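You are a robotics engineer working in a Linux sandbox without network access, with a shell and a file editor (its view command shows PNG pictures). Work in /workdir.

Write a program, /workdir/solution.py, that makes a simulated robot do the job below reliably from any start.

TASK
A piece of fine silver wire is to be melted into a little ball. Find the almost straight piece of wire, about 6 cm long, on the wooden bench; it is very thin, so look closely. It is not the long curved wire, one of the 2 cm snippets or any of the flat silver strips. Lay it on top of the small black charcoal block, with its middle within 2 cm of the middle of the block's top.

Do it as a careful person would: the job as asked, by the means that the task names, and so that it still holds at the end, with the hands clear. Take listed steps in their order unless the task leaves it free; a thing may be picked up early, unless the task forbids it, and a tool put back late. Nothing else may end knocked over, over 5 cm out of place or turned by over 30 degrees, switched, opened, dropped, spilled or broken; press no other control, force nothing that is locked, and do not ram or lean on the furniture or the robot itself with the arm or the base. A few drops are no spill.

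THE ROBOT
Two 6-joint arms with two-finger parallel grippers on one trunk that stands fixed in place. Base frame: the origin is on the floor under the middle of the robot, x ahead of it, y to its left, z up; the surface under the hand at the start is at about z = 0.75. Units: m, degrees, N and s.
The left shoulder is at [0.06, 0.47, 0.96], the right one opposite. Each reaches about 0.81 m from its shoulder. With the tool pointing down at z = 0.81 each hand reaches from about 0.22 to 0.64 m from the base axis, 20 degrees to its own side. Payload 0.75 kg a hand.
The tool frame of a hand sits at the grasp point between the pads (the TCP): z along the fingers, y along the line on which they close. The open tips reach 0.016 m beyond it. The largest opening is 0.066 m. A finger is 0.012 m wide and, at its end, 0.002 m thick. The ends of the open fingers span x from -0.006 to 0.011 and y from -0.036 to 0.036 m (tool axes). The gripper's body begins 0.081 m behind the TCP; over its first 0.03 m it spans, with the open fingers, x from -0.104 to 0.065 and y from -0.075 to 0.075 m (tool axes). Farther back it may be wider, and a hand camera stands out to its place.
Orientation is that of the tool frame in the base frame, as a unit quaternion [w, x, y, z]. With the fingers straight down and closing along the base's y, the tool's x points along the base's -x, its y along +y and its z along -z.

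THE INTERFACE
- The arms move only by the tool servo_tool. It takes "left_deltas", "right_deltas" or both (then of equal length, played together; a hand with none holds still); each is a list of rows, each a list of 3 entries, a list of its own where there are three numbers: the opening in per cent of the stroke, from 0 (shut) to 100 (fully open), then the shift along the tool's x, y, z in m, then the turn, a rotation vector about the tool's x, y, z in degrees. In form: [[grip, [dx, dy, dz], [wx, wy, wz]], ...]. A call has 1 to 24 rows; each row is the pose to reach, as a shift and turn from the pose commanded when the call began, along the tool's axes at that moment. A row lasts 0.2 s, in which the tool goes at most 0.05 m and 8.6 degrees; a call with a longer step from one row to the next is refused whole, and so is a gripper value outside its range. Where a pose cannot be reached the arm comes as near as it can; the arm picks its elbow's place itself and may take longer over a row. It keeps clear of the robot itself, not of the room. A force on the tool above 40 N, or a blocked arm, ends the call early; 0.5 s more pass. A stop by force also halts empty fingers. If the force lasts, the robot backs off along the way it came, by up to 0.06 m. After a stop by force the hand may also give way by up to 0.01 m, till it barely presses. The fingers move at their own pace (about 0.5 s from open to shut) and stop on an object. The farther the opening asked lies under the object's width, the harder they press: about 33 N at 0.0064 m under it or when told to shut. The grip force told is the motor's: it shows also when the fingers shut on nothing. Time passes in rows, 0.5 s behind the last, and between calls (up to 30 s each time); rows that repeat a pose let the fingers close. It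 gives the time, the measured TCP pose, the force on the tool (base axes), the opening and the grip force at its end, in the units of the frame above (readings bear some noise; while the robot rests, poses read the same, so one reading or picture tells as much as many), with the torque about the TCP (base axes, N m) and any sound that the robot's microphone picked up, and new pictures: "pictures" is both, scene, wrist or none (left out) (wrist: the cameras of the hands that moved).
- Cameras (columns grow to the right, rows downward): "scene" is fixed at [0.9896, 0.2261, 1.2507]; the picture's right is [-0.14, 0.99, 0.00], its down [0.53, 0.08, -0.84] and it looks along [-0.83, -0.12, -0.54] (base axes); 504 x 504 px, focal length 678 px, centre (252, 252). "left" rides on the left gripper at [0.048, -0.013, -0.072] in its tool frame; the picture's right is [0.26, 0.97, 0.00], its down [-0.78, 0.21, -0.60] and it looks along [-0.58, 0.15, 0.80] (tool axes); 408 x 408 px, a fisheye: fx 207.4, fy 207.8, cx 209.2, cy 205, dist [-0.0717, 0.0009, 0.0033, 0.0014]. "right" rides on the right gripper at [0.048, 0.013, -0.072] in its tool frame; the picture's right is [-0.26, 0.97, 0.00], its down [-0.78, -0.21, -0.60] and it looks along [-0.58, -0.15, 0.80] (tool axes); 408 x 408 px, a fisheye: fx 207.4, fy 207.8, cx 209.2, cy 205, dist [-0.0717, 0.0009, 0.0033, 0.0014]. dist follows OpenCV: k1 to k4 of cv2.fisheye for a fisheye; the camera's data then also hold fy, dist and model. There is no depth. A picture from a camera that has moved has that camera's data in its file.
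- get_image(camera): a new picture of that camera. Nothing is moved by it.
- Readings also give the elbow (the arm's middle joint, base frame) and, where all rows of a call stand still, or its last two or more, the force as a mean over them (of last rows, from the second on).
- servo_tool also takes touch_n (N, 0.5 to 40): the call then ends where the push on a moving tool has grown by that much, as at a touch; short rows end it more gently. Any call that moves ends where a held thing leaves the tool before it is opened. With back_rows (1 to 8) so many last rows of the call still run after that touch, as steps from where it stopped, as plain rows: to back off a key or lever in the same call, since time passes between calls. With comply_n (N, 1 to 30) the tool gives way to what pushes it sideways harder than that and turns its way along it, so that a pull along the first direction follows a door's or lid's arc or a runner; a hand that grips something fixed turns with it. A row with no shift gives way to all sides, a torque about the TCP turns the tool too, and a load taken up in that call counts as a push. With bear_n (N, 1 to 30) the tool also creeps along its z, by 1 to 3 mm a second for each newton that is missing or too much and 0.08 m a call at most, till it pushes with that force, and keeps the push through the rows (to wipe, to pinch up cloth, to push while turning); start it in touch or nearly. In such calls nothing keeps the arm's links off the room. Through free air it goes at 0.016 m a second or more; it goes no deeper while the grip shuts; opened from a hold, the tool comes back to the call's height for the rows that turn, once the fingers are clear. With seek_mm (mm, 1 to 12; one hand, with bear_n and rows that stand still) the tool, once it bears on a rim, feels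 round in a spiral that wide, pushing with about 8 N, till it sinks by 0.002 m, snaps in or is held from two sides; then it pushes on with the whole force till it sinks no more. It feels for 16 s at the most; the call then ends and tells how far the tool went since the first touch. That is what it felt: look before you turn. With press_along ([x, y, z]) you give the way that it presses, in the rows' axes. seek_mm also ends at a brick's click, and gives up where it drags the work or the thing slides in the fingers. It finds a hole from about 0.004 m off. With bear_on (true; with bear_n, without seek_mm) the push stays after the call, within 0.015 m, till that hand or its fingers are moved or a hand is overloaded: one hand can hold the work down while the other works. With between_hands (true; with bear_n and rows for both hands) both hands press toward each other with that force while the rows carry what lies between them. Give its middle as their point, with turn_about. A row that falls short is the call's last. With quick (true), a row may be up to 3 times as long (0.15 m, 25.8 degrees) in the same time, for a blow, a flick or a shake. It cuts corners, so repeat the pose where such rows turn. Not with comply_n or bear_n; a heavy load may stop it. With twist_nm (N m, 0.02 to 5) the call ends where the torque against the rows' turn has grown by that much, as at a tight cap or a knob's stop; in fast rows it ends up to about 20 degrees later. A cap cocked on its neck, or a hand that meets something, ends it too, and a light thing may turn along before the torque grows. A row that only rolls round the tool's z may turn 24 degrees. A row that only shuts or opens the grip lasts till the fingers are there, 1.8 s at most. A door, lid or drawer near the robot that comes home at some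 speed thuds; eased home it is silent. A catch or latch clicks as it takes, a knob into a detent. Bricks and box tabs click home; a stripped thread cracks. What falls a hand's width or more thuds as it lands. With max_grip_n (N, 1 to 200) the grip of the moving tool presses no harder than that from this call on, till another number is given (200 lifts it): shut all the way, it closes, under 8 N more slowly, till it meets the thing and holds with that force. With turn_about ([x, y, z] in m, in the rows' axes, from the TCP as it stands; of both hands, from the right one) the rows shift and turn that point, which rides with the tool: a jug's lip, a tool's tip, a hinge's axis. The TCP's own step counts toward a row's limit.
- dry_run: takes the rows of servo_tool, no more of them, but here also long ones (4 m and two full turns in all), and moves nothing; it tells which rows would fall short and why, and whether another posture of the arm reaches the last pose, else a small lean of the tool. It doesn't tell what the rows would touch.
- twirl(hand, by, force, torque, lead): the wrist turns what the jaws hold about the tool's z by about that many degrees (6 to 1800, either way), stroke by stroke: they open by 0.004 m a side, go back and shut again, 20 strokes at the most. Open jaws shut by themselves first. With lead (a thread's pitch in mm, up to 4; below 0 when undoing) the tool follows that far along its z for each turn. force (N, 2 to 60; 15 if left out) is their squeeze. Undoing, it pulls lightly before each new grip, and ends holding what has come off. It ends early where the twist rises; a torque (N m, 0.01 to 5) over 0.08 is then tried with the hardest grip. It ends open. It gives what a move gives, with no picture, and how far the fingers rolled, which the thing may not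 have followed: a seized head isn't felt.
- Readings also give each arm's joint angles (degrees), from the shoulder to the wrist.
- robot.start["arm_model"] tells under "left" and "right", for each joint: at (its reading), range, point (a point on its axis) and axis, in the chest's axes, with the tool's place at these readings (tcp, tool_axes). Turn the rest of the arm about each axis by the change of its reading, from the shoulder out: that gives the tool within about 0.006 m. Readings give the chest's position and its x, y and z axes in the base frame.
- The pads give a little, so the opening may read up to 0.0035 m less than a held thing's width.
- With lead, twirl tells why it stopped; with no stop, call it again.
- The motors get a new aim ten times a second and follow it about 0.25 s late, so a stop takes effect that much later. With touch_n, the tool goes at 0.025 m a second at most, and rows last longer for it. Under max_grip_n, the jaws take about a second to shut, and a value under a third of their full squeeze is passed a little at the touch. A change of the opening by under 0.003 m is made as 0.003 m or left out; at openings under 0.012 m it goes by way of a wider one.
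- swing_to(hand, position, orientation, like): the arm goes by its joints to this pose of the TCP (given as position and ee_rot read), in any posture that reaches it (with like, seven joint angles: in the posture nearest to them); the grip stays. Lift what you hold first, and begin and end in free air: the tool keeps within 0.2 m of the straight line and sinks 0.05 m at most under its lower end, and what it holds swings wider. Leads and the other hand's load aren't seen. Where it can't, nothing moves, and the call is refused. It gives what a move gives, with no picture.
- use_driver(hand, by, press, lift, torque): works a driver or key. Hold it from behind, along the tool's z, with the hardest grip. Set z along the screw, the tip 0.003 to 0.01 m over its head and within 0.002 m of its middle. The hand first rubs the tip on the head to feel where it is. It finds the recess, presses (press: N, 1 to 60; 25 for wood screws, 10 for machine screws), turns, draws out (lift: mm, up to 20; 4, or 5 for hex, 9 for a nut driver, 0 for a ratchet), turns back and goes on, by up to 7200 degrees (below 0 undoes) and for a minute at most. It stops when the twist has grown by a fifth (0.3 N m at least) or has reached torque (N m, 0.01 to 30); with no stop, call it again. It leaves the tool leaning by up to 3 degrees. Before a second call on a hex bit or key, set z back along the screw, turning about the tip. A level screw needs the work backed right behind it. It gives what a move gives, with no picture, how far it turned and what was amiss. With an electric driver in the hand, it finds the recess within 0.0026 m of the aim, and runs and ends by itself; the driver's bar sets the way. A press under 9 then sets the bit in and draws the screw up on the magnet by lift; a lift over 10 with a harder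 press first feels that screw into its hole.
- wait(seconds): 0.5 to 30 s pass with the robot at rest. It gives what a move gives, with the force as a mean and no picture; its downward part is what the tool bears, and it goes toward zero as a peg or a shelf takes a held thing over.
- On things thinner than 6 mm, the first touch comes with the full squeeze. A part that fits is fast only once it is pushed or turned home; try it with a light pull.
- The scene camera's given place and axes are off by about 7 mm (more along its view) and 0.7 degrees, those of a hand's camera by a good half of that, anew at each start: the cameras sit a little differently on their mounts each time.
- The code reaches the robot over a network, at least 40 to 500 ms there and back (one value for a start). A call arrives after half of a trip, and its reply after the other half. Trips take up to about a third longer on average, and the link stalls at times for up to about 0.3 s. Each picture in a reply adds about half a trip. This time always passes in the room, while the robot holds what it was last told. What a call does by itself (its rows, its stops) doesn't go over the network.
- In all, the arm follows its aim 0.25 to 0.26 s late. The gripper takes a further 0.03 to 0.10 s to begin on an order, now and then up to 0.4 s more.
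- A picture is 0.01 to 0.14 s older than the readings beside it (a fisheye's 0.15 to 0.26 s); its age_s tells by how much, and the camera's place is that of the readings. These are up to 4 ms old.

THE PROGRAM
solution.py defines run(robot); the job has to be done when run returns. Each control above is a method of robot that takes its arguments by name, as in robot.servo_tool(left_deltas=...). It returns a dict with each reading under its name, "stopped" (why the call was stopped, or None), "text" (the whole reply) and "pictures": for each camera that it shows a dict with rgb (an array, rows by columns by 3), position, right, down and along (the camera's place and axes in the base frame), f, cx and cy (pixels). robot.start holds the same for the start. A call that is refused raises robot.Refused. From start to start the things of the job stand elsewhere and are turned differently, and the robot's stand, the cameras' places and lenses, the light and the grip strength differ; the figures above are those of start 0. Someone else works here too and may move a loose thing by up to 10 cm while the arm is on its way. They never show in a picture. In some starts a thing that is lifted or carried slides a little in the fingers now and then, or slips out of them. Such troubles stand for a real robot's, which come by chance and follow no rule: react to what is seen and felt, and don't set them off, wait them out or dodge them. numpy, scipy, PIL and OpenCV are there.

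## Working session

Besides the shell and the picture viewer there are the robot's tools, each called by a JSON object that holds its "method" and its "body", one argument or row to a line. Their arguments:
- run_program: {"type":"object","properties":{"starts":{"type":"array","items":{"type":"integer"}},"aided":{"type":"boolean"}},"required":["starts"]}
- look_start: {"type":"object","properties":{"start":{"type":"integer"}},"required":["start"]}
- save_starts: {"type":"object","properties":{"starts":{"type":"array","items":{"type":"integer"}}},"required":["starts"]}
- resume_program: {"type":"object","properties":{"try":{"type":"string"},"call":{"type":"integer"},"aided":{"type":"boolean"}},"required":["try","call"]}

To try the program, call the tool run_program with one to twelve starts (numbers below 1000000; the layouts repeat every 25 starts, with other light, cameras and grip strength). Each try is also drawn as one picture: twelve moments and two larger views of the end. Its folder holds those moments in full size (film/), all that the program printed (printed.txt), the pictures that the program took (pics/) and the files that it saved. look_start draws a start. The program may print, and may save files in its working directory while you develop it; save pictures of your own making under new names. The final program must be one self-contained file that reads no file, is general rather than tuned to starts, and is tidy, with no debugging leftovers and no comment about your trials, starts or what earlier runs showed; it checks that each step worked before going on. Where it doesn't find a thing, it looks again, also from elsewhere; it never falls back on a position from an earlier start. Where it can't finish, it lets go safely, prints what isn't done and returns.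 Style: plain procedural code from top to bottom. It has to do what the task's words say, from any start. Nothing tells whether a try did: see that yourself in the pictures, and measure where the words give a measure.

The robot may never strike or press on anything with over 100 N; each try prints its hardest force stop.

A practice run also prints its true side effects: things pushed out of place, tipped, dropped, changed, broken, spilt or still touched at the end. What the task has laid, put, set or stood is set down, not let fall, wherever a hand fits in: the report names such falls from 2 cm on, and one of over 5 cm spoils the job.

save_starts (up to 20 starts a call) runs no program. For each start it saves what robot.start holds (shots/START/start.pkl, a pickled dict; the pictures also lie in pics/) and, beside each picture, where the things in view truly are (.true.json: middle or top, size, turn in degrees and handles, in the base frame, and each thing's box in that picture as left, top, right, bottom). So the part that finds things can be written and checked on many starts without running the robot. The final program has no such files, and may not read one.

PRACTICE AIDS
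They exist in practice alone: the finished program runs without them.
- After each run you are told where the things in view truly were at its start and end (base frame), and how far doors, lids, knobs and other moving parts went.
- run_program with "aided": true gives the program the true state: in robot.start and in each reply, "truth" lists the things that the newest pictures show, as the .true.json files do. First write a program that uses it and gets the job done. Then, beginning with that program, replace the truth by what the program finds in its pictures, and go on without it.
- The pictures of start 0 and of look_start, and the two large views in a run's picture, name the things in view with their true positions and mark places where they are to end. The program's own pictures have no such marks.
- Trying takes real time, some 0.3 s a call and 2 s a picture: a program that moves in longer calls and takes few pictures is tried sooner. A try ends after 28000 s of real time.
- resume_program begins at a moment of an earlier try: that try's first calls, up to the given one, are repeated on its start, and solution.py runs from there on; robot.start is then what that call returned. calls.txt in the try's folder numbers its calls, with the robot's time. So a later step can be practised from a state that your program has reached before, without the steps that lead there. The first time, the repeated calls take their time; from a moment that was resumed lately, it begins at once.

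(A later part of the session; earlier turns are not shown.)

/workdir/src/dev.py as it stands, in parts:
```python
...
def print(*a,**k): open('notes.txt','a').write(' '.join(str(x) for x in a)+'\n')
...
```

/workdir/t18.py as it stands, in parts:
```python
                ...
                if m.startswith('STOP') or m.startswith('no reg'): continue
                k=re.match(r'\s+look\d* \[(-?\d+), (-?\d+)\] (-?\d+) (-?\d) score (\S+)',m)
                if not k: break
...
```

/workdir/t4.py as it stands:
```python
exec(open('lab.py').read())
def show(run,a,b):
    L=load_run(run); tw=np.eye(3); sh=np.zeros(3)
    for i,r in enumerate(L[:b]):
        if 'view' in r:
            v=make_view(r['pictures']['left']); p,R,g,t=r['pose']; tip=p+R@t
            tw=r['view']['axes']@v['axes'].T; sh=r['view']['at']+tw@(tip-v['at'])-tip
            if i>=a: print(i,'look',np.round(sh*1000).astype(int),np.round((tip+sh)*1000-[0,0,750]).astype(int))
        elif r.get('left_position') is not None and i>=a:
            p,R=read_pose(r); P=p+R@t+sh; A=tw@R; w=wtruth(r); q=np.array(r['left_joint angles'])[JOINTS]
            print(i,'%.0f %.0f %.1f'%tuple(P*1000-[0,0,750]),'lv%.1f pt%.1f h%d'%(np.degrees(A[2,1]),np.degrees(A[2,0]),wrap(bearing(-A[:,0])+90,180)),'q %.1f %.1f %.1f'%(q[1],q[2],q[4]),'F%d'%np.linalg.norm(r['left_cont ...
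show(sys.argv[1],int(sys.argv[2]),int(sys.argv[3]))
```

{"method": "run_program", "body": {
  "starts": [58,32,8,34,59,31],
  "aided": true
}}

```text
start 58: the program ran to its end; ended at 1176 s after 685 calls; force stops 0; side effects: none; picture: runs/060_start58/film.png
truly, at the start (base frame, m): short silver wire middle [0.518, 0.154, 0.75], turned -90.0 degrees; charcoal block middle [0.606, 0.094, 0.76], turned -169.0 degrees; third hand jaw middle [0.58, 0.339, 0.826], turned to -0.0 degrees (shut 0.0, open 10.0); third hand arm middle [0.59, 0.301, 0.818], turned to 0.0 degrees (shut -25.0, open 50.0); soldering block middle [0.409, 0.456, 0.786], turned -69.0 degrees; third hand swivel middle [0.61, 0.271, 0.818], turned to 0.0 degrees (shut -80.0, open 80.0); brass tweezers arm middle [0.439, 0.227, 0.755], turned to -0.0 degrees (shut 0.0, open 4.0); soldering board middle [0.451, 0.465, 0.771], turned -90.0 degrees; brass tweezers middle [0.44, 0.221, 0.755], turned 46.0 degrees; short silver offcut middle [0.394, 0.228, 0.75], turned -90.0 degrees; long silver offcut middle [0.38, 0.231, 0.75], turned -90.0 degrees; third long silver wire bend middle [0.394, 0.0, 0.75], turned to -0.0 degrees (shut 0.0, open 80.0); wire rack middle [0.443, 0.476, 0.757], turned -90.0 degrees; third hand stand middle [0.611, 0.272, 0.781], turned -90.0 degrees; silver star plate middle [0.487, 0.176, 0.75], turned -90.0 degrees; soldering pick middle [0.434, 0.177, 0.754], turned 43.0 degrees
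truly, at the end (base frame, m): short silver wire middle [0.604, 0.088, 0.77], turned -95.0 degrees; charcoal block middle [0.606, 0.094, 0.76], turned -169.0 degrees; torch igniter button middle [0.585, -0.075, 0.897], slid to -0.0 (shut 0.0, open 0.005); torch gas knob middle [0.585, -0.1, 0.875], turned to 0.0 degrees (shut 0.0, open 120.0); butane blowtorch middle [0.585, -0.059, 0.821], turned -90.0 degrees; lilac case lid middle [0.728, 0.096, 0.822], turned to -0.0 degrees (shut 0.0, open 105.0); red stone middle [0.475, 0.114, 0.752], turned -60.0 degrees; silver star plate middle [0.47, 0.115, 0.75], turned -90.0 degrees; opal stone middle [0.468, 0.137, 0.751], turned -90.0 degrees; thin silver offcut middle [0.447, 0.086, 0.75], turned -90.0 degrees; lilac case middle [0.729, 0.096, 0.784], turned -90.0 degrees; purple stone middle [0.466, 0.142, 0.752], turned -90.0 degrees; silver star plate middle [0.464, 0.143, 0.75], turned -90.0 degrees; silver star plate middle [0.487, 0.176, 0.75], turned -90.0 degrees; first long silver wire bend middle [0.417, 0.064, 0.75], turned to -0.0 degrees (shut 0.0, open 80.0); long silver wire middle [0.403, 0.096, 0.75], turned -90.0 degrees
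truly, parts that move: third hand jaw turns from 0 (shut) to 10 (open) degrees: -0 at the start, -0 to -0 on the way, -0 at the end; third hand arm turns from -25 (shut) to 50 (open) degrees: 0 at the start, 0 to 0 on the way, 0 at the end; third hand swivel turns from -80 (shut) to 80 (open) degrees: 0 at the start, 0 to 0 on the way, 0 at the end; brass tweezers arm turns from 0 (shut) to 4 (open) degrees: -0 at the start, -0 to -0 on the way, -0 at the end; third long silver wire bend turns from 0 (shut) to 80 (open) degrees: -0 at the start, -0 to -0 on the way, -0 at the end; torch igniter button slides from 0 (shut) to 5 (open) mm: -0 at the start, -0 to -0 on the way, -0 at the end; fourth silver bezel strip bend turns from 0 (shut) to 80 (open) degrees: 0 at the start, 0 to 0 on the way, 0 at the end; torch gas knob turns from 0 (shut) to 120 (open) degrees: 0 at the start, 0 to 0 on the way, 0 at the end
Done: the wire lies on the charcoal block.

start 32: the program ran to its end; ended at 493 s after 268 calls; force stops 0; side effects: none; picture: runs/060_start32/film.png
truly, at the start (base frame, m): charcoal block middle [0.495, 0.158, 0.76], turned 25.0 degrees; soldering block middle [0.409, 0.556, 0.786], turned -69.0 degrees; long silver offcut middle [0.38, 0.331, 0.75], turned -90.0 degrees; third hand jaw middle [0.58, 0.439, 0.826], turned to -0.0 degrees (shut 0.0, open 10.0); brass tweezers arm middle [0.439, 0.327, 0.755], turned to -0.0 degrees (shut 0.0, open 4.0); soldering board middle [0.451, 0.565, 0.771], turned -90.0 degrees; brass tweezers middle [0.44, 0.321, 0.755], turned 46.0 degrees; silver bezel strip middle [0.328, 0.304, 0.751], turned -90.0 degrees; third hand arm middle [0.59, 0.401, 0.818], turned to 0.0 degrees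 (shut -25.0, open 50.0); first silver bezel strip bend middle [0.336, 0.286, 0.75], turned to 0.0 degrees (shut 0.0, open 80.0); wire rack middle [0.443, 0.576, 0.757], turned -90.0 degrees; second silver bezel strip bend middle [0.345, 0.27, 0.75], turned to 0.0 degrees (shut 0.0, open 80.0); soldering pick middle [0.434, 0.277, 0.754], turned 43.0 degrees; clear pot middle [0.332, 0.643, 0.789], turned -90.0 degrees; third silver bezel strip bend middle [0.352, 0.254, 0.751], turned to 0.0 degrees (shut 0.0, open 80.0); third hand swivel middle [0.61, 0.371, 0.818], turned to 0.0 degrees (shut -80.0, open 80.0)
truly, at the end (base frame, m): short silver wire middle [0.495, 0.155, 0.77], turned -173.0 degrees; charcoal block middle [0.495, 0.158, 0.76], turned 25.0 degrees; torch igniter button middle [0.585, 0.025, 0.897], slid to -0.0 (shut 0.0, open 0.005); torch gas knob middle [0.585, 0.0, 0.875], turned to 0.0 degrees (shut 0.0, open 120.0); butane blowtorch middle [0.585, 0.041, 0.821], turned -90.0 degrees; red stone middle [0.475, 0.214, 0.752], turned -60.0 degrees; silver star plate middle [0.47, 0.215, 0.75], turned -90.0 degrees; thin silver offcut middle [0.447, 0.186, 0.75], turned -90.0 degrees; purple stone middle [0.466, 0.242, 0.752], turned -90.0 degrees; silver star plate middle [0.464, 0.243, 0.75], turned -90.0 degrees; first long silver wire bend middle [0.418, 0.164, 0.75], turned to -0.0 degrees (shut 0.0, open 80.0); silver star plate middle [0.487, 0.276, 0.75], turned -90.0 degrees; second long silver wire bend middle [0.415, 0.129, 0.75], turned to -0.0 degrees (shut 0.0, open 80.0); long silver wire middle [0.403, 0.196, 0.75], turned -90.0 degrees; soldering pick middle [0.434, 0.277, 0.754], turned 43.0 degrees; lilac case lid middle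 [0.728, 0.196, 0.822], turned to -0.0 degrees (shut 0.0, open 105.0)
truly, parts that move: third hand jaw turns from 0 (shut) to 10 (open) degrees: -0 at the start, -0 to -0 on the way, -0 at the end; brass tweezers arm turns from 0 (shut) to 4 (open) degrees: -0 at the start, -0 to -0 on the way, -0 at the end; third hand arm turns from -25 (shut) to 50 (open) degrees: 0 at the start, 0 to 0 on the way, 0 at the end; first silver bezel strip bend turns from 0 (shut) to 80 (open) degrees: 0 at the start, 0 to 0 on the way, 0 at the end; second silver bezel strip bend turns from 0 (shut) to 80 (open) degrees: 0 at the start, 0 to 0 on the way, 0 at the end; third silver bezel strip bend turns from 0 (shut) to 80 (open) degrees: 0 at the start, 0 to 0 on the way, 0 at the end; third hand swivel turns from -80 (shut) to 80 (open) degrees: 0 at the start, 0 to 0 on the way, 0 at the end; torch igniter button slides from 0 (shut) to 5 (open) mm: -0 at the start, -0 to -0 on the way, -0 at the end
Done: the wire lies on the charcoal block.

start 8: the program ran to its end; ended at 1378 s after 977 calls; force stops 0; side effects: none; picture: runs/060_start8/film.png
truly, at the start (base frame, m): short silver wire middle [0.518, 0.155, 0.75], turned -90.0 degrees; charcoal block middle [0.606, 0.094, 0.76], turned -169.0 degrees; torch igniter button middle [0.585, -0.075, 0.897], slid to -0.0 (shut 0.0, open 0.005); torch gas knob middle [0.585, -0.1, 0.875], turned to 0.0 degrees (shut 0.0, open 120.0); butane blowtorch middle [0.585, -0.059, 0.821], turned -90.0 degrees; thin silver offcut middle [0.447, 0.086, 0.75], turned -90.0 degrees; long silver offcut middle [0.38, 0.231, 0.75], turned -90.0 degrees; short silver offcut middle [0.394, 0.228, 0.75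], turned -90.0 degrees; silver bezel strip middle [0.328, 0.204, 0.751], turned -90.0 degrees; brass tweezers arm middle [0.439, 0.227, 0.755], turned to -0.0 degrees (shut 0.0, open 4.0); brass tweezers middle [0.44, 0.221, 0.755], turned 46.0 degrees; first silver bezel strip bend middle [0.336, 0.186, 0.75], turned to 0.0 degrees (shut 0.0, open 80.0); narrow silver ring middle [0.515, -0.18, 0.756], turned -90.0 degrees; second silver bezel strip bend middle [0.345, 0.17, 0.75], turned to 0.0 degrees (shut 0.0, open 80.0); fourth silver bezel strip bend middle [0.358, 0.141, 0.752], turned to 0.0 degrees (shut 0.0, open 80.0); soldering pick middle [0.434, 0.177, 0.754], turned 43.0 degrees
truly, at the end (base frame, m): short silver wire middle [0.382, -0.052, 0.75], turned -174.0 degrees; charcoal block middle [0.606, 0.094, 0.76], turned -169.0 degrees; third long silver wire bend middle [0.394, 0.0, 0.75], turned to -0.0 degrees (shut 0.0, open 80.0); second long silver wire bend middle [0.415, 0.029, 0.75], turned to -0.0 degrees (shut 0.0, open 80.0); torch igniter button middle [0.585, -0.075, 0.897], slid to -0.0 (shut 0.0, open 0.005); first long silver wire bend middle [0.417, 0.064, 0.75], turned to -0.0 degrees (shut 0.0, open 80.0); torch gas knob middle [0.585, -0.1, 0.875], turned to 0.0 degrees (shut 0.0, open 120.0); long silver wire middle [0.403, 0.096, 0.75], turned -90.0 degrees; thin silver offcut middle [0.447, 0.086, 0.75], turned -90.0 degrees; butane blowtorch middle [0.585, -0.059, 0.821], turned -90.0 degrees; fourth silver bezel strip bend middle [0.358, 0.141, 0.752], turned to 0.0 degrees (shut 0.0, open 80.0); third silver bezel strip bend middle [0.352, 0.154, 0.751], turned to 0.0 degrees (shut 0.0, open 80.0); red stone middle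 [0.475, 0.114, 0.752], turned -60.0 degrees; silver star plate middle [0.47, 0.115, 0.75], turned -90.0 degrees; second silver bezel strip bend middle [0.345, 0.17, 0.75], turned to 0.0 degrees (shut 0.0, open 80.0); soldering pick middle [0.434, 0.177, 0.754], turned 43.0 degrees
truly, parts that move: torch igniter button slides from 0 (shut) to 5 (open) mm: -0 at the start, -0 to -0 on the way, -0 at the end; torch gas knob turns from 0 (shut) to 120 (open) degrees: 0 at the start, 0 to 0 on the way, 0 at the end; brass tweezers arm turns from 0 (shut) to 4 (open) degrees: -0 at the start, -0 to -0 on the way, -0 at the end; first silver bezel strip bend turns from 0 (shut) to 80 (open) degrees: 0 at the start, 0 to 0 on the way, 0 at the end; second silver bezel strip bend turns from 0 (shut) to 80 (open) degrees: 0 at the start, 0 to 0 on the way, 0 at the end; fourth silver bezel strip bend turns from 0 (shut) to 80 (open) degrees: 0 at the start, 0 to 0 on the way, 0 at the end; third silver bezel strip bend turns from 0 (shut) to 80 (open) degrees: 0 at the start, 0 to 0 on the way, 0 at the end; third hand jaw turns from 0 (shut) to 10 (open) degrees: -0 at the start, -0 to -0 on the way, -0 at the end
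Not done: the wire is not seen to lie on the block; the wire could not be slid to the edge

start 34: the program ran to its end; ended at 1794 s after 1274 calls; force stops 12, the hardest at 43 N; side effects: none; picture: runs/060_start34/film.png
truly, at the start (base frame, m): charcoal block middle [0.595, 0.082, 0.76], turned -176.0 degrees; fourth silver bezel strip bend middle [0.358, 0.191, 0.752], turned to 0.0 degrees (shut 0.0, open 80.0); soldering pick middle [0.434, 0.227, 0.754], turned 43.0 degrees; third silver bezel strip bend middle [0.352, 0.204, 0.751], turned to 0.0 degrees (shut 0.0, open 80.0); second silver bezel strip bend middle [0.345, 0.22, 0.75], turned to 0.0 degrees (shut 0.0, open 80.0); first silver bezel strip bend middle [0.336, 0.236, 0.75], turned to 0.0 degrees (shut 0.0, open 80.0); silver star plate middle [0.464, 0.194, 0.75], turned -90.0 degrees; brass tweezers middle [0.44, 0.271, 0.755], turned 46.0 degrees; silver star plate middle [0.47, 0.165, 0.75], turned -90.0 degrees; silver bezel strip middle [0.328, 0.254, 0.751], turned -90.0 degrees; brass tweezers arm middle [0.439, 0.277, 0.755], turned to -0.0 degrees (shut 0.0, open 4.0); long silver offcut middle [0.38, 0.281, 0.75], turned -90.0 degrees; silver star plate middle [0.486, 0.226, 0.75], turned -90.0 degrees; torch igniter button middle [0.585, -0.025, 0.897], slid to -0.0 (shut 0.0, open 0.005); third hand swivel middle [0.61, 0.321, 0.818], turned to 0.0 degrees (shut -80.0, open 80.0); torch gas knob middle [0.585, -0.05, 0.875], turned to 0.0 degrees (shut 0.0, open 120.0)
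truly, at the end (base frame, m): short silver wire middle [0.532, 0.042, 0.75], turned -144.0 degrees; charcoal block middle [0.595, 0.082, 0.76], turned -176.0 degrees; third hand swivel middle [0.61, 0.321, 0.818], turned to 0.0 degrees (shut -80.0, open 80.0); third hand arm middle [0.59, 0.351, 0.818], turned to 0.0 degrees (shut -25.0, open 50.0); white stone middle [0.49, 0.219, 0.751], turned -90.0 degrees; pink stone middle [0.489, 0.225, 0.752], turned -90.0 degrees; silver star plate middle [0.486, 0.226, 0.75], turned -90.0 degrees; red stone middle [0.475, 0.164, 0.752], turned -60.0 degrees; opal stone middle [0.468, 0.198, 0.751], turned -90.0 degrees; opal stone middle [0.468, 0.187, 0.751], turned -90.0 degrees; purple stone middle [0.466, 0.193, 0.752], turned -90.0 degrees; green stone middle [0.467, 0.201, 0.751], turned -90.0 degrees; silver star plate middle [0.47, 0.165, 0.75], turned -90.0 degrees; white stone middle [0.47, 0.163, 0.751], turned -90.0 degrees; silver star plate middle [0.464, 0.194, 0.75], turned -90.0 degrees; blue stone middle [0.468, 0.165, 0.751], turned -90.0 degrees
truly, parts that move: fourth silver bezel strip bend turns from 0 (shut) to 80 (open) degrees: 0 at the start, 0 to 0 on the way, 0 at the end; third silver bezel strip bend turns from 0 (shut) to 80 (open) degrees: 0 at the start, 0 to 0 on the way, 0 at the end; second silver bezel strip bend turns from 0 (shut) to 80 (open) degrees: 0 at the start, 0 to 0 on the way, 0 at the end; first silver bezel strip bend turns from 0 (shut) to 80 (open) degrees: 0 at the start, 0 to 0 on the way, 0 at the end; brass tweezers arm turns from 0 (shut) to 4 (open) degrees: -0 at the start, -0 to -0 on the way, -0 at the end; torch igniter button slides from 0 (shut) to 5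 (open) mm: -0 at the start, -0 to -0 on the way, -0 at the end; third hand swivel turns from -80 (shut) to 80 (open) degrees: 0 at the start, 0 to 0 on the way, 0 at the end; torch gas knob turns from 0 (shut) to 120 (open) degrees: 0 at the start, 0 to 0 on the way, 0 at the end
Not done: the wire is not seen to lie on the block; the short wire was not found on the bench

start 59: the program ran to its end; ended at 533 s after 297 calls; force stops 0; side effects: none; picture: runs/060_start59/film.png
truly, at the start (base frame, m): charcoal block middle [0.595, 0.082, 0.76], turned -176.0 degrees; fourth silver bezel strip bend middle [0.358, 0.191, 0.752], turned to 0.0 degrees (shut 0.0, open 80.0); soldering pick middle [0.434, 0.227, 0.754], turned 43.0 degrees; third silver bezel strip bend middle [0.352, 0.204, 0.751], turned to 0.0 degrees (shut 0.0, open 80.0); second silver bezel strip bend middle [0.345, 0.22, 0.75], turned to 0.0 degrees (shut 0.0, open 80.0); thin silver offcut middle [0.447, 0.136, 0.75], turned -90.0 degrees; first silver bezel strip bend middle [0.336, 0.236, 0.75], turned to 0.0 degrees (shut 0.0, open 80.0); silver star plate middle [0.464, 0.193, 0.75], turned -90.0 degrees; silver star plate middle [0.47, 0.165, 0.75], turned -90.0 degrees; brass tweezers middle [0.44, 0.271, 0.755], turned 46.0 degrees; silver bezel strip middle [0.328, 0.254, 0.751], turned -90.0 degrees; short silver offcut middle [0.394, 0.278, 0.75], turned -90.0 degrees; brass tweezers arm middle [0.439, 0.277, 0.755], turned to -0.0 degrees (shut 0.0, open 4.0); long silver offcut middle [0.38, 0.281, 0.75], turned -90.0 degrees; silver star plate middle [0.487, 0.226, 0.75], turned -90.0 degrees; steel bench block middle [0.35, -0.25, 0.76], turned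 -86.0 degrees
truly, at the end (base frame, m): short silver wire middle [0.597, 0.079, 0.77], turned 47.0 degrees; charcoal block middle [0.595, 0.082, 0.76], turned -176.0 degrees; torch igniter button middle [0.582, -0.041, 0.897], slid to -0.0 (shut 0.0, open 0.005); lilac case lid middle [0.728, 0.146, 0.822], turned to -0.0 degrees (shut 0.0, open 105.0); torch gas knob middle [0.587, -0.066, 0.875], turned to 0.0 degrees (shut 0.0, open 120.0); butane blowtorch middle [0.579, -0.026, 0.821], turned -79.0 degrees; lilac case middle [0.729, 0.146, 0.784], turned -90.0 degrees; third hand swivel middle [0.61, 0.321, 0.818], turned to 0.0 degrees (shut -80.0, open 80.0); steel heat shield middle [0.712, 0.295, 0.785], turned -90.0 degrees; silver star plate middle [0.47, 0.165, 0.75], turned -90.0 degrees; silver star plate middle [0.487, 0.226, 0.75], turned -90.0 degrees; silver star plate middle [0.464, 0.193, 0.75], turned -90.0 degrees; thin silver offcut middle [0.447, 0.136, 0.75], turned -90.0 degrees; third hand arm middle [0.59, 0.351, 0.818], turned to 0.0 degrees (shut -25.0, open 50.0); third hand stand middle [0.611, 0.322, 0.781], turned -90.0 degrees; soldering pick middle [0.434, 0.227, 0.754], turned 43.0 degrees
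truly, parts that move: fourth silver bezel strip bend turns from 0 (shut) to 80 (open) degrees: 0 at the start, 0 to 0 on the way, 0 at the end; third silver bezel strip bend turns from 0 (shut) to 80 (open) degrees: 0 at the start, 0 to 0 on the way, 0 at the end; second silver bezel strip bend turns from 0 (shut) to 80 (open) degrees: 0 at the start, 0 to 0 on the way, 0 at the end; first silver bezel strip bend turns from 0 (shut) to 80 (open) degrees: 0 at the start, 0 to 0 on the way, 0 at the end; brass tweezers arm turns from 0 (shut) to 4 (open) degrees: -0 at the start, -0 to -0 on the way, -0 at the end; torch igniter button slides from 0 (shut) to 5 (open) mm: -0 at the start, -0 to -0 on the way, -0 at the end; third hand jaw turns from 0 (shut) to 10 (open) degrees: -0 at the start, -0 to -0 on the way, -0 at the end; third hand arm turns from -25 (shut) to 50 (open) degrees: 0 at the start, 0 to 0 on the way, 0 at the end
Done: the wire lies on the charcoal block.

start 31: the program ran to its end; ended at 489 s after 300 calls; force stops 0; side effects: none; picture: runs/060_start31/film.png
truly, at the start (base frame, m): short silver wire middle [0.437, 0.131, 0.75], turned -90.0 degrees; charcoal block middle [0.522, 0.137, 0.76], turned 95.0 degrees; long silver offcut middle [0.38, 0.231, 0.75], turned -90.0 degrees; short silver offcut middle [0.394, 0.228, 0.75], turned -90.0 degrees; brass tweezers arm middle [0.439, 0.227, 0.755], turned to -0.0 degrees (shut 0.0, open 4.0); soldering block middle [0.408, 0.456, 0.786], turned -69.0 degrees; torch igniter button middle [0.585, -0.075, 0.897], slid to -0.0 (shut 0.0, open 0.005); brass tweezers middle [0.44, 0.221, 0.755], turned 46.0 degrees; silver bezel strip middle [0.328, 0.204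, 0.751], turned -90.0 degrees; first silver bezel strip bend middle [0.336, 0.186, 0.75], turned to 0.0 degrees (shut 0.0, open 80.0); third hand jaw middle [0.58, 0.339, 0.826], turned to -0.0 degrees (shut 0.0, open 10.0); torch gas knob middle [0.585, -0.1, 0.875], turned to 0.0 degrees (shut 0.0, open 120.0); second silver bezel strip bend middle [0.345, 0.17, 0.75], turned to 0.0 degrees (shut 0.0, open 80.0); soldering pick middle [0.434, 0.177, 0.754], turned 43.0 degrees; third hand arm middle [0.59, 0.301, 0.818], turned to 0.0 degrees (shut -25.0, open 50.0); third silver bezel strip bend middle [0.352, 0.154, 0.751], turned to 0.0 degrees (shut 0.0, open 80.0)
truly, at the end (base frame, m): short silver wire middle [0.52, 0.136, 0.77], turned 64.0 degrees; charcoal block middle [0.522, 0.137, 0.76], turned 95.0 degrees; silver star plate middle [0.486, 0.176, 0.75], turned -90.0 degrees; purple stone middle [0.466, 0.143, 0.752], turned -90.0 degrees; silver star plate middle [0.464, 0.144, 0.75], turned -90.0 degrees; red stone middle [0.475, 0.114, 0.752], turned -60.0 degrees; silver star plate middle [0.47, 0.115, 0.75], turned -90.0 degrees; brass tweezers arm middle [0.439, 0.227, 0.755], turned to -0.0 degrees (shut 0.0, open 4.0); brass tweezers middle [0.44, 0.221, 0.755], turned 46.0 degrees; soldering pick middle [0.434, 0.177, 0.754], turned 43.0 degrees; third hand stand middle [0.61, 0.272, 0.781], turned -90.0 degrees; thin silver offcut middle [0.447, 0.086, 0.75], turned -90.0 degrees; short silver offcut middle [0.394, 0.228, 0.75], turned -90.0 degrees; long silver wire middle [0.403, 0.096, 0.75], turned -90.0 degrees; long silver offcut middle [0.38, 0.231, 0.75], turned -90.0 degrees; first long silver wire bend middle [0.417, 0.064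, 0.75], turned to -0.0 degrees (shut 0.0, open 80.0)
truly, parts that move: brass tweezers arm turns from 0 (shut) to 4 (open) degrees: -0 at the start, -0 to -0 on the way, -0 at the end; torch igniter button slides from 0 (shut) to 5 (open) mm: -0 at the start, -0 to -0 on the way, -0 at the end; first silver bezel strip bend turns from 0 (shut) to 80 (open) degrees: 0 at the start, 0 to 0 on the way, 0 at the end; third hand jaw turns from 0 (shut) to 10 (open) degrees: -0 at the start, -0 to -0 on the way, -0 at the end; torch gas knob turns from 0 (shut) to 120 (open) degrees: 0 at the start, 0 to 0 on the way, 0 at the end; second silver bezel strip bend turns from 0 (shut) to 80 (open) degrees: 0 at the start, 0 to 0 on the way, 0 at the end; third hand arm turns from -25 (shut) to 50 (open) degrees: 0 at the start, 0 to 0 on the way, 0 at the end; third silver bezel strip bend turns from 0 (shut) to 80 (open) degrees: 0 at the start, 0 to 0 on the way, 0 at the end
Done: the wire lies on the charcoal block.
```

```bash
cd /workdir; cat > st.py <<'EOF'
# st.py run : one line per stroke: plan and what the wire then did
import re,sys
ls=open(f'runs/{sys.argv[1]}/notes.txt').read().split('\n'); last=None; pend=None; n=0; bl=[]
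for l in ls:
    m=re.match(r'\s+look\d* \[(-?\d+), (-?\d+)\] (-?\d+) (-?\d) score (\S+)',l)
    if m: last=m.groups(); n+=1; continue
    m=re.match(r'\s+block free (\S+) same (\S+)',l)
    if m:
        if float(m[2])<0.85: print('   ',l.strip())
        continue
    if not l: continue
    if pend: print(pend,'=>',last and '%s,%s %s s%s %s'%last,'L%d'%n if n>1 else ''); pend=None
    m=re.match(r'stroke grip (\d+) tool (\S+) lean (\d+) r (\S+) w (\S+) q (\d+) land (\w+) (\[.*?\]) to (\[.*?\]) (\S+)',l); n=0
    if m: g=m.groups(); pend=('g%s t%s l%s %s%s to %s %s'%(g[0],g[1],g[2],'' if g[6]=='True' else 'FAIL',g[7],g[8][1:-1],g[9])).replace(', ',',')
    else: print(re.sub(r'\.0\b','',l.replace(', ',','))[:110])
EOF
python3 st.py 060_start8
```

```text
tips [ 2.1  0.7 22.6] 1.3
survey 8 block [613,88,750] 10 0.49 torch [586,-76,750] edge 251
guesses 0.79[520,150] 0.46[302,-65] 0.38[384,226] 0.37[587,183]
g52 t24 l0 [1,1,1] to 523,147 -90 => 520,145 -84 s1 0.87 
g52 t6 l1 [3,2,2] to 519,143 -111 => 520,144 -97 s1 0.73 
g52 t-7 l0 [1,0,2] to 516,137 -118 => 516,140 -107 s1 0.66 
g52 t-17 l3 [0,0,2] to 499,102 -120 => 501,105 -116 s1 0.71 
g52 t-26 l3 [0,1,2] to 475,66 -127 => 478,72 -122 s1 0.81 
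g52 t-31 l5 [1,2,3] to 458,31 -121 => 459,33 -121 s1 0.74 
g52 t-31 l4 [1,1,2] to 433,3 -135 => 452,14 -125 s1 0.55 
g52 t-35 l4 [0,-1,2] to 427,-9 -135 => 434,-6 -132 s1 0.74 
g52 t-42 l5 [0,0,2] to 412,-21 -150 => 418,-18 -142 s1 0.86 
g52 t-52 l5 [-3,1,2] to 387,-33 -164 => 394,-33 -158 s1 0.87 
g52 t-68 l4 [0,-1,2] to 376,-33 -173 => 384,-38 -164 s1 0.76 
g52 t-74 l5 [-3,4,2] to 358,-39 -173 => 381,-45 -179 s1 0.66 L3
g0 t-89 l10 [-1,-1,3] to 365,-45 -179 => 384,-46 -178 s1 0.85 
g0 t-88 l10 [0,0,3] to 365,-45 -178 => 382,-47 -171 s1 0.79 
g0 t-80 l10 [-2,1,3] to 362,-49 -171 => 381,-49 -164 s1 0.83 
g0 t-74 l10 [-2,2,3] to 367,-50 -164 => 382,-50 -156 s1 0.72 
g0 t-65 l5 FAIL[0,5,15] to 360,-57 -156 => 382,-50 -155 s1 0.87 
g0 t-65 l5 FAIL[-1,3,11] to 360,-57 -155 => 382,-50 -155 s1 0.82 
g0 t-64 l5 [1,2,2] to 360,-57 -155 => 383,-54 -152 s1 0.76 
g0 t-62 l8 FAIL[1,10,31] to 388,-48 -152 => 383,-54 -151 s1 0.73 
g0 t-61 l8 FAIL[0,10,39] to 388,-48 -151 => 384,-53 -150 s1 0.70 
g0 t-60 l7 FAIL[2,5,29] to 388,-48 -150 => 383,-54 -151 s1 0.79 
g0 t-61 l8 FAIL[-1,12,44] to 388,-48 -151 => 383,-54 -151 s1 0.79 
g0 t-60 l7 FAIL[0,6,27] to 388,-48 -151 => 383,-54 -151 s1 0.72 
g0 t-61 l9 FAIL[-1,15,46] to 388,-48 -151 => 382,-54 -150 s1 0.69 
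g0 t-59 l7 FAIL[1,10,40] to 387,-47 -150 => 384,-54 -151 s1 0.80 
g0 t-61 l8 FAIL[-1,12,39] to 388,-48 -151 => 384,-53 -152 s1 0.82 
g0 t-61 l8 FAIL[-1,12,37] to 388,-48 -152 => 383,-54 -150 s1 0.72 
g0 t-60 l9 FAIL[0,12,50] to 388,-48 -150 => 383,-54 -151 s1 0.76 
g0 t-60 l8 FAIL[1,12,35] to 388,-48 -151 => 383,-54 -150 s1 0.75 
g0 t-60 l8 FAIL[0,11,42] to 388,-48 -150 => 382,-54 -150 s1 0.72 
g0 t-60 l8 FAIL[1,10,36] to 388,-48 -150 => 383,-54 -151 s1 0.74 
g0 t-61 l8 FAIL[-1,11,37] to 388,-48 -151 => 383,-54 -151 s1 0.82 
g0 t-60 l7 FAIL[-1,8,32] to 388,-48 -151 => 384,-54 -151 s1 0.82 
g0 t-60 l8 FAIL[1,11,36] to 388,-48 -151 => 384,-54 -151 s1 0.80 
g0 t-61 l7 FAIL[0,5,25] to 388,-48 -151 => 382,-54 -150 s1 0.70 
g0 t-60 l8 FAIL[-1,9,31] to 388,-48 -150 => 382,-54 -150 s1 0.68 
g0 t-60 l8 FAIL[0,12,39] to 387,-47 -150 => 384,-54 -152 s1 0.80 
g0 t-61 l9 FAIL[0,14,44] to 388,-48 -152 => 384,-54 -150 s1 0.71 
g0 t-60 l7 FAIL[1,5,29] to 388,-48 -150 => 382,-54 -150 s1 0.71 
g0 t-59 l8 FAIL[-1,11,39] to 388,-48 -150 => 383,-54 -152 s1 0.72 
g0 t-62 l9 FAIL[0,14,51] to 388,-48 -152 => 382,-54 -151 s1 0.75 
g0 t-60 l7 FAIL[0,7,31] to 388,-48 -151 => 382,-54 -151 s1 0.73 
g0 t-61 l8 FAIL[0,11,33] to 387,-48 -151 => 383,-53 -151 s1 0.73 
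g0 t-61 l8 FAIL[0,12,47] to 387,-48 -151 => 383,-54 -151 s1 0.80 
g0 t-60 l8 FAIL[-1,9,38] to 388,-48 -151 => 383,-54 -151 s1 0.75 
g0 t-61 l8 FAIL[1,11,43] to 388,-48 -151 => 384,-53 -151 s1 0.80 
g0 t-60 l7 FAIL[1,6,31] to 387,-48 -151 => 384,-54 -152 s1 0.62 
g0 t-62 l7 FAIL[-1,6,40] to 388,-48 -152 => 383,-54 -150 s1 0.63 
g0 t-60 l7 FAIL[1,7,39] to 388,-48 -150 => 383,-54 -151 s1 0.71 
g0 t-61 l7 FAIL[1,7,39] to 387,-48 -151 => 382,-54 -150 s1 0.63 
g0 t-59 l8 FAIL[1,12,40] to 388,-48 -150 => 382,-54 -150 s1 0.74 
g0 t-59 l9 FAIL[-1,12,44] to 388,-48 -150 => 383,-54 -150 s1 0.73 
g0 t-60 l7 FAIL[0,8,41] to 387,-48 -150 => 383,-54 -151 s1 0.80 
g0 t-60 l7 FAIL[0,6,33] to 387,-48 -151 => 382,-54 -150 s1 0.71 
g0 t-59 l7 FAIL[1,6,41] to 388,-48 -150 => 382,-54 -150 s1 0.82 
g0 t-59 l7 FAIL[-1,6,35] to 388,-48 -150 => 383,-54 -152 s1 0.75 
g0 t-62 l7 FAIL[0,6,29] to 387,-48 -152 => 383,-54 -151 s1 0.80 
g0 t-61 l7 FAIL[-2,6,31] to 387,-48 -151 => 384,-53 -150 s1 0.82 
g0 t-60 l7 FAIL[1,5,30] to 388,-48 -150 => 383,-54 -150 s1 0.79 
g0 t-60 l7 FAIL[1,5,33] to 388,-48 -150 => 383,-54 -150 s1 0.70 
g0 t-61 l7 FAIL[0,4,36] to 388,-48 -150 => 383,-53 -151 s1 0.78 
g0 t-61 l7 FAIL[0,6,33] to 387,-48 -151 => 383,-54 -151 s1 0.74 
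g0 t-60 l7 FAIL[-1,5,34] to 388,-48 -151 => 383,-54 -151 s1 0.73 
g0 t-61 l7 FAIL[1,5,35] to 388,-48 -151 => 383,-54 -150 s1 0.75 L2
g0 t-61 l7 FAIL[0,5,33] to 388,-48 -150 => 383,-55 -151 s1 0.75 
g0 t-61 l7 FAIL[0,4,31] to 388,-48 -151 => 383,-54 -151 s1 0.79 
g0 t-61 l7 FAIL[-1,5,33] to 388,-48 -151 => 383,-55 -151 s1 0.64 
g0 t-60 l7 FAIL[1,5,23] to 388,-48 -151 => 383,-54 -151 s1 0.79 
g0 t-61 l7 FAIL[0,7,37] to 387,-48 -151 => 383,-54 -151 s1 0.79 
Not done: the wire could not be slid to the edge
```

```bash
cd /workdir; python3 st.py 060_start34 | head -75 | cut -c1-80
```

```text
tips [ 6.8 -0.8 10.6] 0.4
survey 8 block [595,86,750] 0 0.45 torch [578,-15,750] edge 249
guesses 0.67[517,38] 0.46[584,211] 0.40[299,-13] 0.39[255,113]
g0 t24 l40 [-1,-1,1] to 500,74 -66 => 516,40 -66 s1 0.36 
STOPPED 76 stopped in row 3 (left hand): the force on the tool passed its limit 
STOPPED 100 stopped in row 3 (left hand): the force on the tool passed its limit
g0 t158 l10 FAIL[2,5,19] to 539,73 -112 => 531,45 -110 s1 0.59 
g0 t160 l17 [1,2,4] to 539,74 -110 => 527,47 -122 s1 0.36 L4
g0 t-33 l5 FAIL[-2,-16,19] to 529,55 -122 => 528,49 -122 s1 0.65 L2
g0 t-32 l7 FAIL[1,-9,38] to 529,56 -122 => 527,47 -121 s1 0.47 L2
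g0 t-31 l7 FAIL[-2,-10,33] to 529,56 -121 => 528,48 -122 s1 0.72 L2
g0 t-32 l6 FAIL[-3,-15,19] to 529,55 -122 => 528,47 -121 s1 0.56 L2
g0 t-31 l6 FAIL[-2,-11,28] to 529,56 -121 => 527,47 -121 s1 0.37 L3
g0 t-31 l6 FAIL[-3,-13,28] to 529,56 -121 => 527,47 -121 s1 0.55 L5
g0 t-30 l18 FAIL[1,-4,32] to 529,56 -121 => 527,47 -122 s1 0.27 L2
STOPPED 288 stopped in row 4 (left hand): the force on the tool passed its limit
STOPPED 289 stopped in row 4 (left hand): the force on the tool passed its limit
g0 t-32 l7 FAIL[-23,-6,66] to 529,56 -121 => 528,48 -121 s1 0.68 
STOPPED 294 stopped in row 6 (left hand): the force on the tool passed its limit
STOPPED 300 stopped in row 6 (left hand): the force on the tool passed its limit
g0 t-31 l11 FAIL[2,4,75] to 529,56 -121 => 528,49 -121 s1 0.66 
g0 t-32 l8 FAIL[-1,-6,34] to 529,56 -121 => 528,48 -121 s1 0.73 
STOPPED 323 stopped in row 2 (left hand): the force on the tool passed its limit
g0 t-32 l8 FAIL[-4,-7,58] to 529,56 -121 => 527,48 -121 s1 0.71 
STOPPED 333 stopped in row 3 (left hand): the force on the tool passed its limit
g0 t-32 l9 FAIL[-1,-3,51] to 529,56 -121 => 527,47 -120 s1 0.44 
STOPPED 342 stopped in row 2 (left hand): the force on the tool passed its limit
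STOPPED 378 stopped in row 3 (left hand): the force on the tool passed its limit
g0 t-32 l10 FAIL[-2,2,69] to 529,56 -122 => 528,48 -122 s1 0.61 
STOPPED 383 stopped in row 5 (left hand): the force on the tool passed its limit
STOPPED 390 stopped in row 3 (left hand): the force on the tool passed its limit
g0 t-32 l8 FAIL[-2,-6,41] to 529,55 -122 => 528,47 -122 s1 0.47 L2
g0 t-31 l6 FAIL[-2,-13,17] to 529,55 -122 => 527,48 -122 s1 0.52 L2
g0 t-31 l5 FAIL[-2,-14,22] to 529,56 -122 => 527,47 -121 s1 0.53 L2
g0 t-32 l7 FAIL[-2,-7,29] to 529,56 -121 => 528,48 -122 s1 0.66 L2
g0 t-33 l8 FAIL[-1,-5,39] to 529,55 -122 => 528,48 -122 s1 0.68 L2
g0 t-31 l6 FAIL[-3,-14,27] to 529,56 -122 => 527,47 -121 s1 0.57 
g0 t-31 l7 FAIL[-1,-9,22] to 529,56 -121 => 528,48 -121 s1 0.71 L2
g0 t-31 l6 FAIL[0,-13,39] to 529,56 -121 => 527,47 -121 s1 0.62 L2
g0 t-31 l17 FAIL[-1,-5,27] to 529,56 -121 => 527,47 -121 s1 0.46 L2
g0 t-30 l17 FAIL[-1,-7,18] to 529,56 -121 => 528,47 -122 s1 0.34 L5
g0 t-32 l6 FAIL[-3,-15,30] to 529,55 -122 => 527,48 -122 s1 0.36 L3
g0 t-31 l7 FAIL[-3,-11,13] to 529,56 -122 => 527,47 -122 s1 0.34 L3
g0 t-33 l6 FAIL[-3,-14,26] to 529,55 -122 => 527,47 -121 s1 0.52 L10
g0 t-32 l7 FAIL[-3,-11,12] to 529,56 -121 => 527,47 -121 s1 0.56 L2
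g0 t-31 l6 FAIL[0,-14,24] to 529,56 -121 => 527,48 -121 s1 0.35 L3
g0 t-30 l17 FAIL[-1,-9,18] to 529,56 -121 => 528,48 -121 s1 0.65 
g0 t-30 l17 FAIL[0,-6,39] to 529,56 -121 => 527,47 -121 s1 0.38 L3
g0 t-29 l17 FAIL[-1,-4,13] to 529,56 -121 => 527,47 -122 s1 0.33 L5
g0 t-32 l7 FAIL[-1,-12,22] to 529,56 -122 => 528,47 -122 s1 0.43 L2
g0 t-32 l6 FAIL[-4,-13,18] to 529,55 -122 => 527,48 -121 s1 0.51 L2
g0 t-31 l6 FAIL[0,-13,22] to 529,56 -121 => 527,47 -121 s1 0.32 L15
g0 t-31 l6 FAIL[-4,-16,17] to 529,56 -121 => 527,47 -121 s1 0.55 L2
g0 t-31 l6 FAIL[-3,-14,20] to 529,56 -121 => 529,49 -122 s1 0.52 L9
g0 t-31 l6 FAIL[-2,-14,27] to 529,55 -122 => 527,47 -121 s1 0.49 L2
g0 t-31 l4 FAIL[-1,-19,10] to 529,56 -121 => 528,48 -122 s1 0.60 L7
g0 t-32 l8 FAIL[-2,-7,49] to 529,55 -122 => 529,50 -122 s1 0.44 L5
survey 8 block [595,85,750] 0 0.48 torch [565,-20,750] edge 249
guesses 0.71[528,48] 0.46[417,-96] 0.41[459,294] 0.34[553,88]
survey 8 block [594,85,750] 0 0.45 torch [561,-20,750] edge 249
guesses 0.68[527,47] 0.44[582,237] 0.44[640,44] 0.44[370,-56]
survey 8 block [594,84,750] 0 0.45 torch [566,-20,750] edge 249
guesses 0.73[527,47] 0.47[309,259] 0.43[640,137] 0.38[563,181]
Not done: the short wire was not found on the bench
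```

```bash
cd /workdir; cat t5.py; python3 t5.py 060_start34 'butane blowtorch' | head -12; python3 t5.py 060_start59 'butane blowtorch' | head; python3 t4.py 060_start34 40 104 | cut -c1-80
```

```text
exec(open('lab.py').read())
run=sys.argv[1]; name=sys.argv[2]
L=load_run(run); last=None
for i,r in enumerate(L):
    for t in r.get('truth',[]):
        if t['name']==name:
            s=(tuple(np.round(t['centre'],3)),t.get('yaw'),t.get('tilt'))
            if s!=last: print(i,s); last=s
print(looks(L)[:30])
4 ((np.float64(0.585), np.float64(-0.009), np.float64(0.821)), -90.0, 0)
125 ((np.float64(0.591), np.float64(-0.003), np.float64(0.821)), -109.0, 0)
135 ((np.float64(0.591), np.float64(-0.002), np.float64(0.821)), -107.0, 0)
232 ((np.float64(0.591), np.float64(-0.001), np.float64(0.822)), -107.0, 1)
234 ((np.float64(0.591), np.float64(-0.002), np.float64(0.821)), -106.0, 0)
252 ((np.float64(0.591), np.float64(-0.001), np.float64(0.822)), -106.0, 0)
253 ((np.float64(0.591), np.float64(-0.002), np.float64(0.821)), -106.0, 0)
424 ((np.float64(0.591), np.float64(-0.001), np.float64(0.822)), -106.0, 0)
425 ((np.float64(0.591), np.float64(-0.002), np.float64(0.821)), -106.0, 0)
454 ((np.float64(0.591), np.float64(-0.001), np.float64(0.822)), -106.0, 0)
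456 ((np.float64(0.591), np.float64(-0.002), np.float64(0.821)), -105.0, 0)
587 ((np.float64(0.591), np.float64(-0.001), np.float64(0.822)), -105.0, 0)
4 ((np.float64(0.585), np.float64(-0.009), np.float64(0.821)), -90.0, 0)
129 ((np.float64(0.579), np.float64(-0.026), np.float64(0.821)), -79.0, 0)
[7, 11, 15, 19, 22, 26, 29, 33, 39, 41, 43, 45, 48, 50, 63, 65, 78, 90, 104, 117, 130, 148, 161, 179, 192, 207, 222, 240, 252, 266]
40 517 58 108.4 lv-36.6 pt0.1 h-65 q 41.8 73.4 35.1 F16 None
41 518 54 33.5 lv-36.9 pt-0.3 h-65 q 49.9 74.0 28.6 F5 None
42 look [-11   5 -16] [522  43  25]
43 518 55 33.1 lv-36.8 pt0.2 h-64 q 46.5 79.1 26.3 F20 ('520 36', -90, 0)
44 look [-11  -8 -14] [518  42  35]
45 509 77 33.6 lv-36.8 pt-0.2 h-64 q 41.9 87.9 23.4 F19 ('520 36', -90, 0)
46 look [-10  -8 -13] [510  76  35]
47 518 55 37.5 lv-36.6 pt0.2 h-65 q 44.5 81.5 24.8 F15 ('520 36', -90, 0)
48 look [ -9  -7 -13] [519  57  37]
49 544 106 36.7 lv-30.2 pt-0.7 h-76 q 47.6 71.7 42.0 F18 ('520 36', -90, 0)
50 567 160 35.7 lv-17.7 pt-2.3 h-83 q 51.7 58.7 57.7 F22 ('520 36', -90, 0)
51 594 213 33.7 lv0.2 pt-4.3 h-82 q 60.3 39.2 75.9 F29 ('520 36', -90, 0)
52 look [ 3  4 -5] [606 224  41]
53 595 210 31.7 lv-0.5 pt-4.4 h-82 q 60.4 41.1 74.5 F7 None
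54 look [ 2  4 -7] [594 210  30]
55 593 234 31.3 lv0.3 pt-4.5 h-82 q 56.9 47.9 71.5 F24 None
56 look [ 2  4 -6] [593 234  32]
57 593 212 41.4 lv0.1 pt-4.5 h-82 q 58.6 42.5 74.8 F29 None
58 look [ 2  4 -7] [592 212  41]
60 569 162 41.1 lv-17.2 pt-2.4 h-83 q 52.6 57.5 60.3 F26 None
61 544 111 42.4 lv-30.4 pt-1.0 h-78 q 48.6 70.9 46.0 F23 None
62 517 62 31.9 lv-36.8 pt-0.4 h-65 q 46.1 82.3 27.9 F20 None
63 look [-14  -3  -4] [501  55  35]
64 517 59 33.5 lv-36.6 pt0.4 h-65 q 48.6 73.1 33.8 F18 ('520 36', -90, 0)
65 look [ -8  -4 -14] [523  58  24]
66 510 78 32.2 lv-36.6 pt-0.2 h-65 q 42.5 87.3 24.8 F19 ('520 36', -90, 0)
67 look [-11  -8 -13] [507  74  33]
68 517 59 40.9 lv-37.1 pt0.2 h-66 q 43.9 82.4 25.4 F16 ('520 36', -90, 0)
69 look [-10  -7 -13] [518  59  41]
70 512 54 10.3 lv-37.2 pt-0.5 h-65 q 47.0 83.5 21.9 F4 ('520 36', -90, 0)
71 509 56 0.4 lv-36.7 pt-0.3 h-65 q 47.8 83.7 21.6 F20 ('520 36', -90, 0)
72 509 56 0.6 lv-36.7 pt-0.0 h-65 q 47.8 83.6 21.7 F16 ('521 35', -90, 0)
73 505 62 0.0 lv-37.2 pt-0.2 h-66 q 47.0 86.1 21.7 F17 ('535 40', -134, 0)
74 502 68 -0.4 lv-37.6 pt-0.4 h-66 q 46.3 88.0 21.8 F23 ('535 40', -134, 0)
75 493 83 -0.7 lv-37.5 pt-0.4 h-66 q 44.3 92.6 21.9 F26 ('535 40', -134, 0)
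76 495 82 0.0 lv-38.3 pt-1.0 h-67 q 44.6 92.6 22.3 F4 ('535 40', -134, 0)
77 502 79 25.3 lv-39.8 pt-2.2 h-67 q 42.0 92.8 22.2 F15 ('535 40', -134, 0)
79 502 82 30.0 lv-34.8 pt2.2 h-70 q 43.0 85.4 30.9 F17 ('535 40', -134, 0)
80 503 88 31.4 lv-23.1 pt-0.6 h-65 q 43.5 77.4 37.8 F19 ('535 40', -134, 0)
81 look [ -4  -1 -12] [509  95  33]
82 501 87 33.1 lv-23.2 pt0.3 h-66 q 43.7 77.1 39.1 F16 ('535 40', -134, 0)
83 look [ -4   0 -13] [500  87  32]
84 495 104 33.1 lv-23.7 pt-0.5 h-65 q 40.8 83.0 36.0 F20 ('535 40', -134, 0)
85 look [ -5  -1 -13] [494 104  33]
86 501 89 38.9 lv-23.0 pt0.2 h-65 q 43.0 77.2 39.6 F18 ('535 40', -134, 0)
87 look [ -4   0 -13] [502  90  39]
88 502 86 33.3 lv-23.4 pt0.0 h-65 q 43.8 76.9 39.0 F15 ('535 40', -134, 0)
89 look [ -4   0 -13] [502  86  33]
91 507 83 31.8 lv-15.4 pt-13.9 h70 q 47.2 69.1 46.0 F20 ('535 40', -134, 0)
92 514 78 33.4 lv-2.4 pt-18.6 h22 q 50.4 61.6 52.6 F21 ('535 40', -134, 0)
93 519 72 33.4 lv9.2 pt-12.7 h-24 q 53.7 54.4 58.8 F16 ('535 40', -134, 0)
94 527 70 33.4 lv12.1 pt-2.7 h-67 q 57.0 47.3 65.2 F26 ('535 40', -134, 0)
95 534 64 34.0 lv8.0 pt4.3 h68 q 62.7 35.6 73.9 F30 ('535 40', -134, 0)
96 look [ -2   5 -11] [536  69  36]
97 542 58 9.2 lv8.3 pt5.7 h68 q 68.5 29.6 72.9 F30 ('535 40', -134, 0)
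98 541 59 8.1 lv8.3 pt5.1 h68 q 68.7 29.4 73.5 F9 ('535 40', -134, 0)
99 541 60 9.4 lv8.5 pt4.8 h68 q 68.8 28.8 74.3 F21 ('535 40', -134, 0)
100 543 58 18.9 lv8.6 pt5.5 h68 q 68.6 27.5 75.1 F21 ('535 40', -134, 0)
101 539 61 1.9 lv8.3 pt4.5 h68 q 68.5 30.8 72.9 F23 ('536 40', -134, 0)
102 547 56 31.7 lv9.0 pt7.3 h68 q 66.1 30.4 72.9 F34 ('536 40', -134, 0)
```

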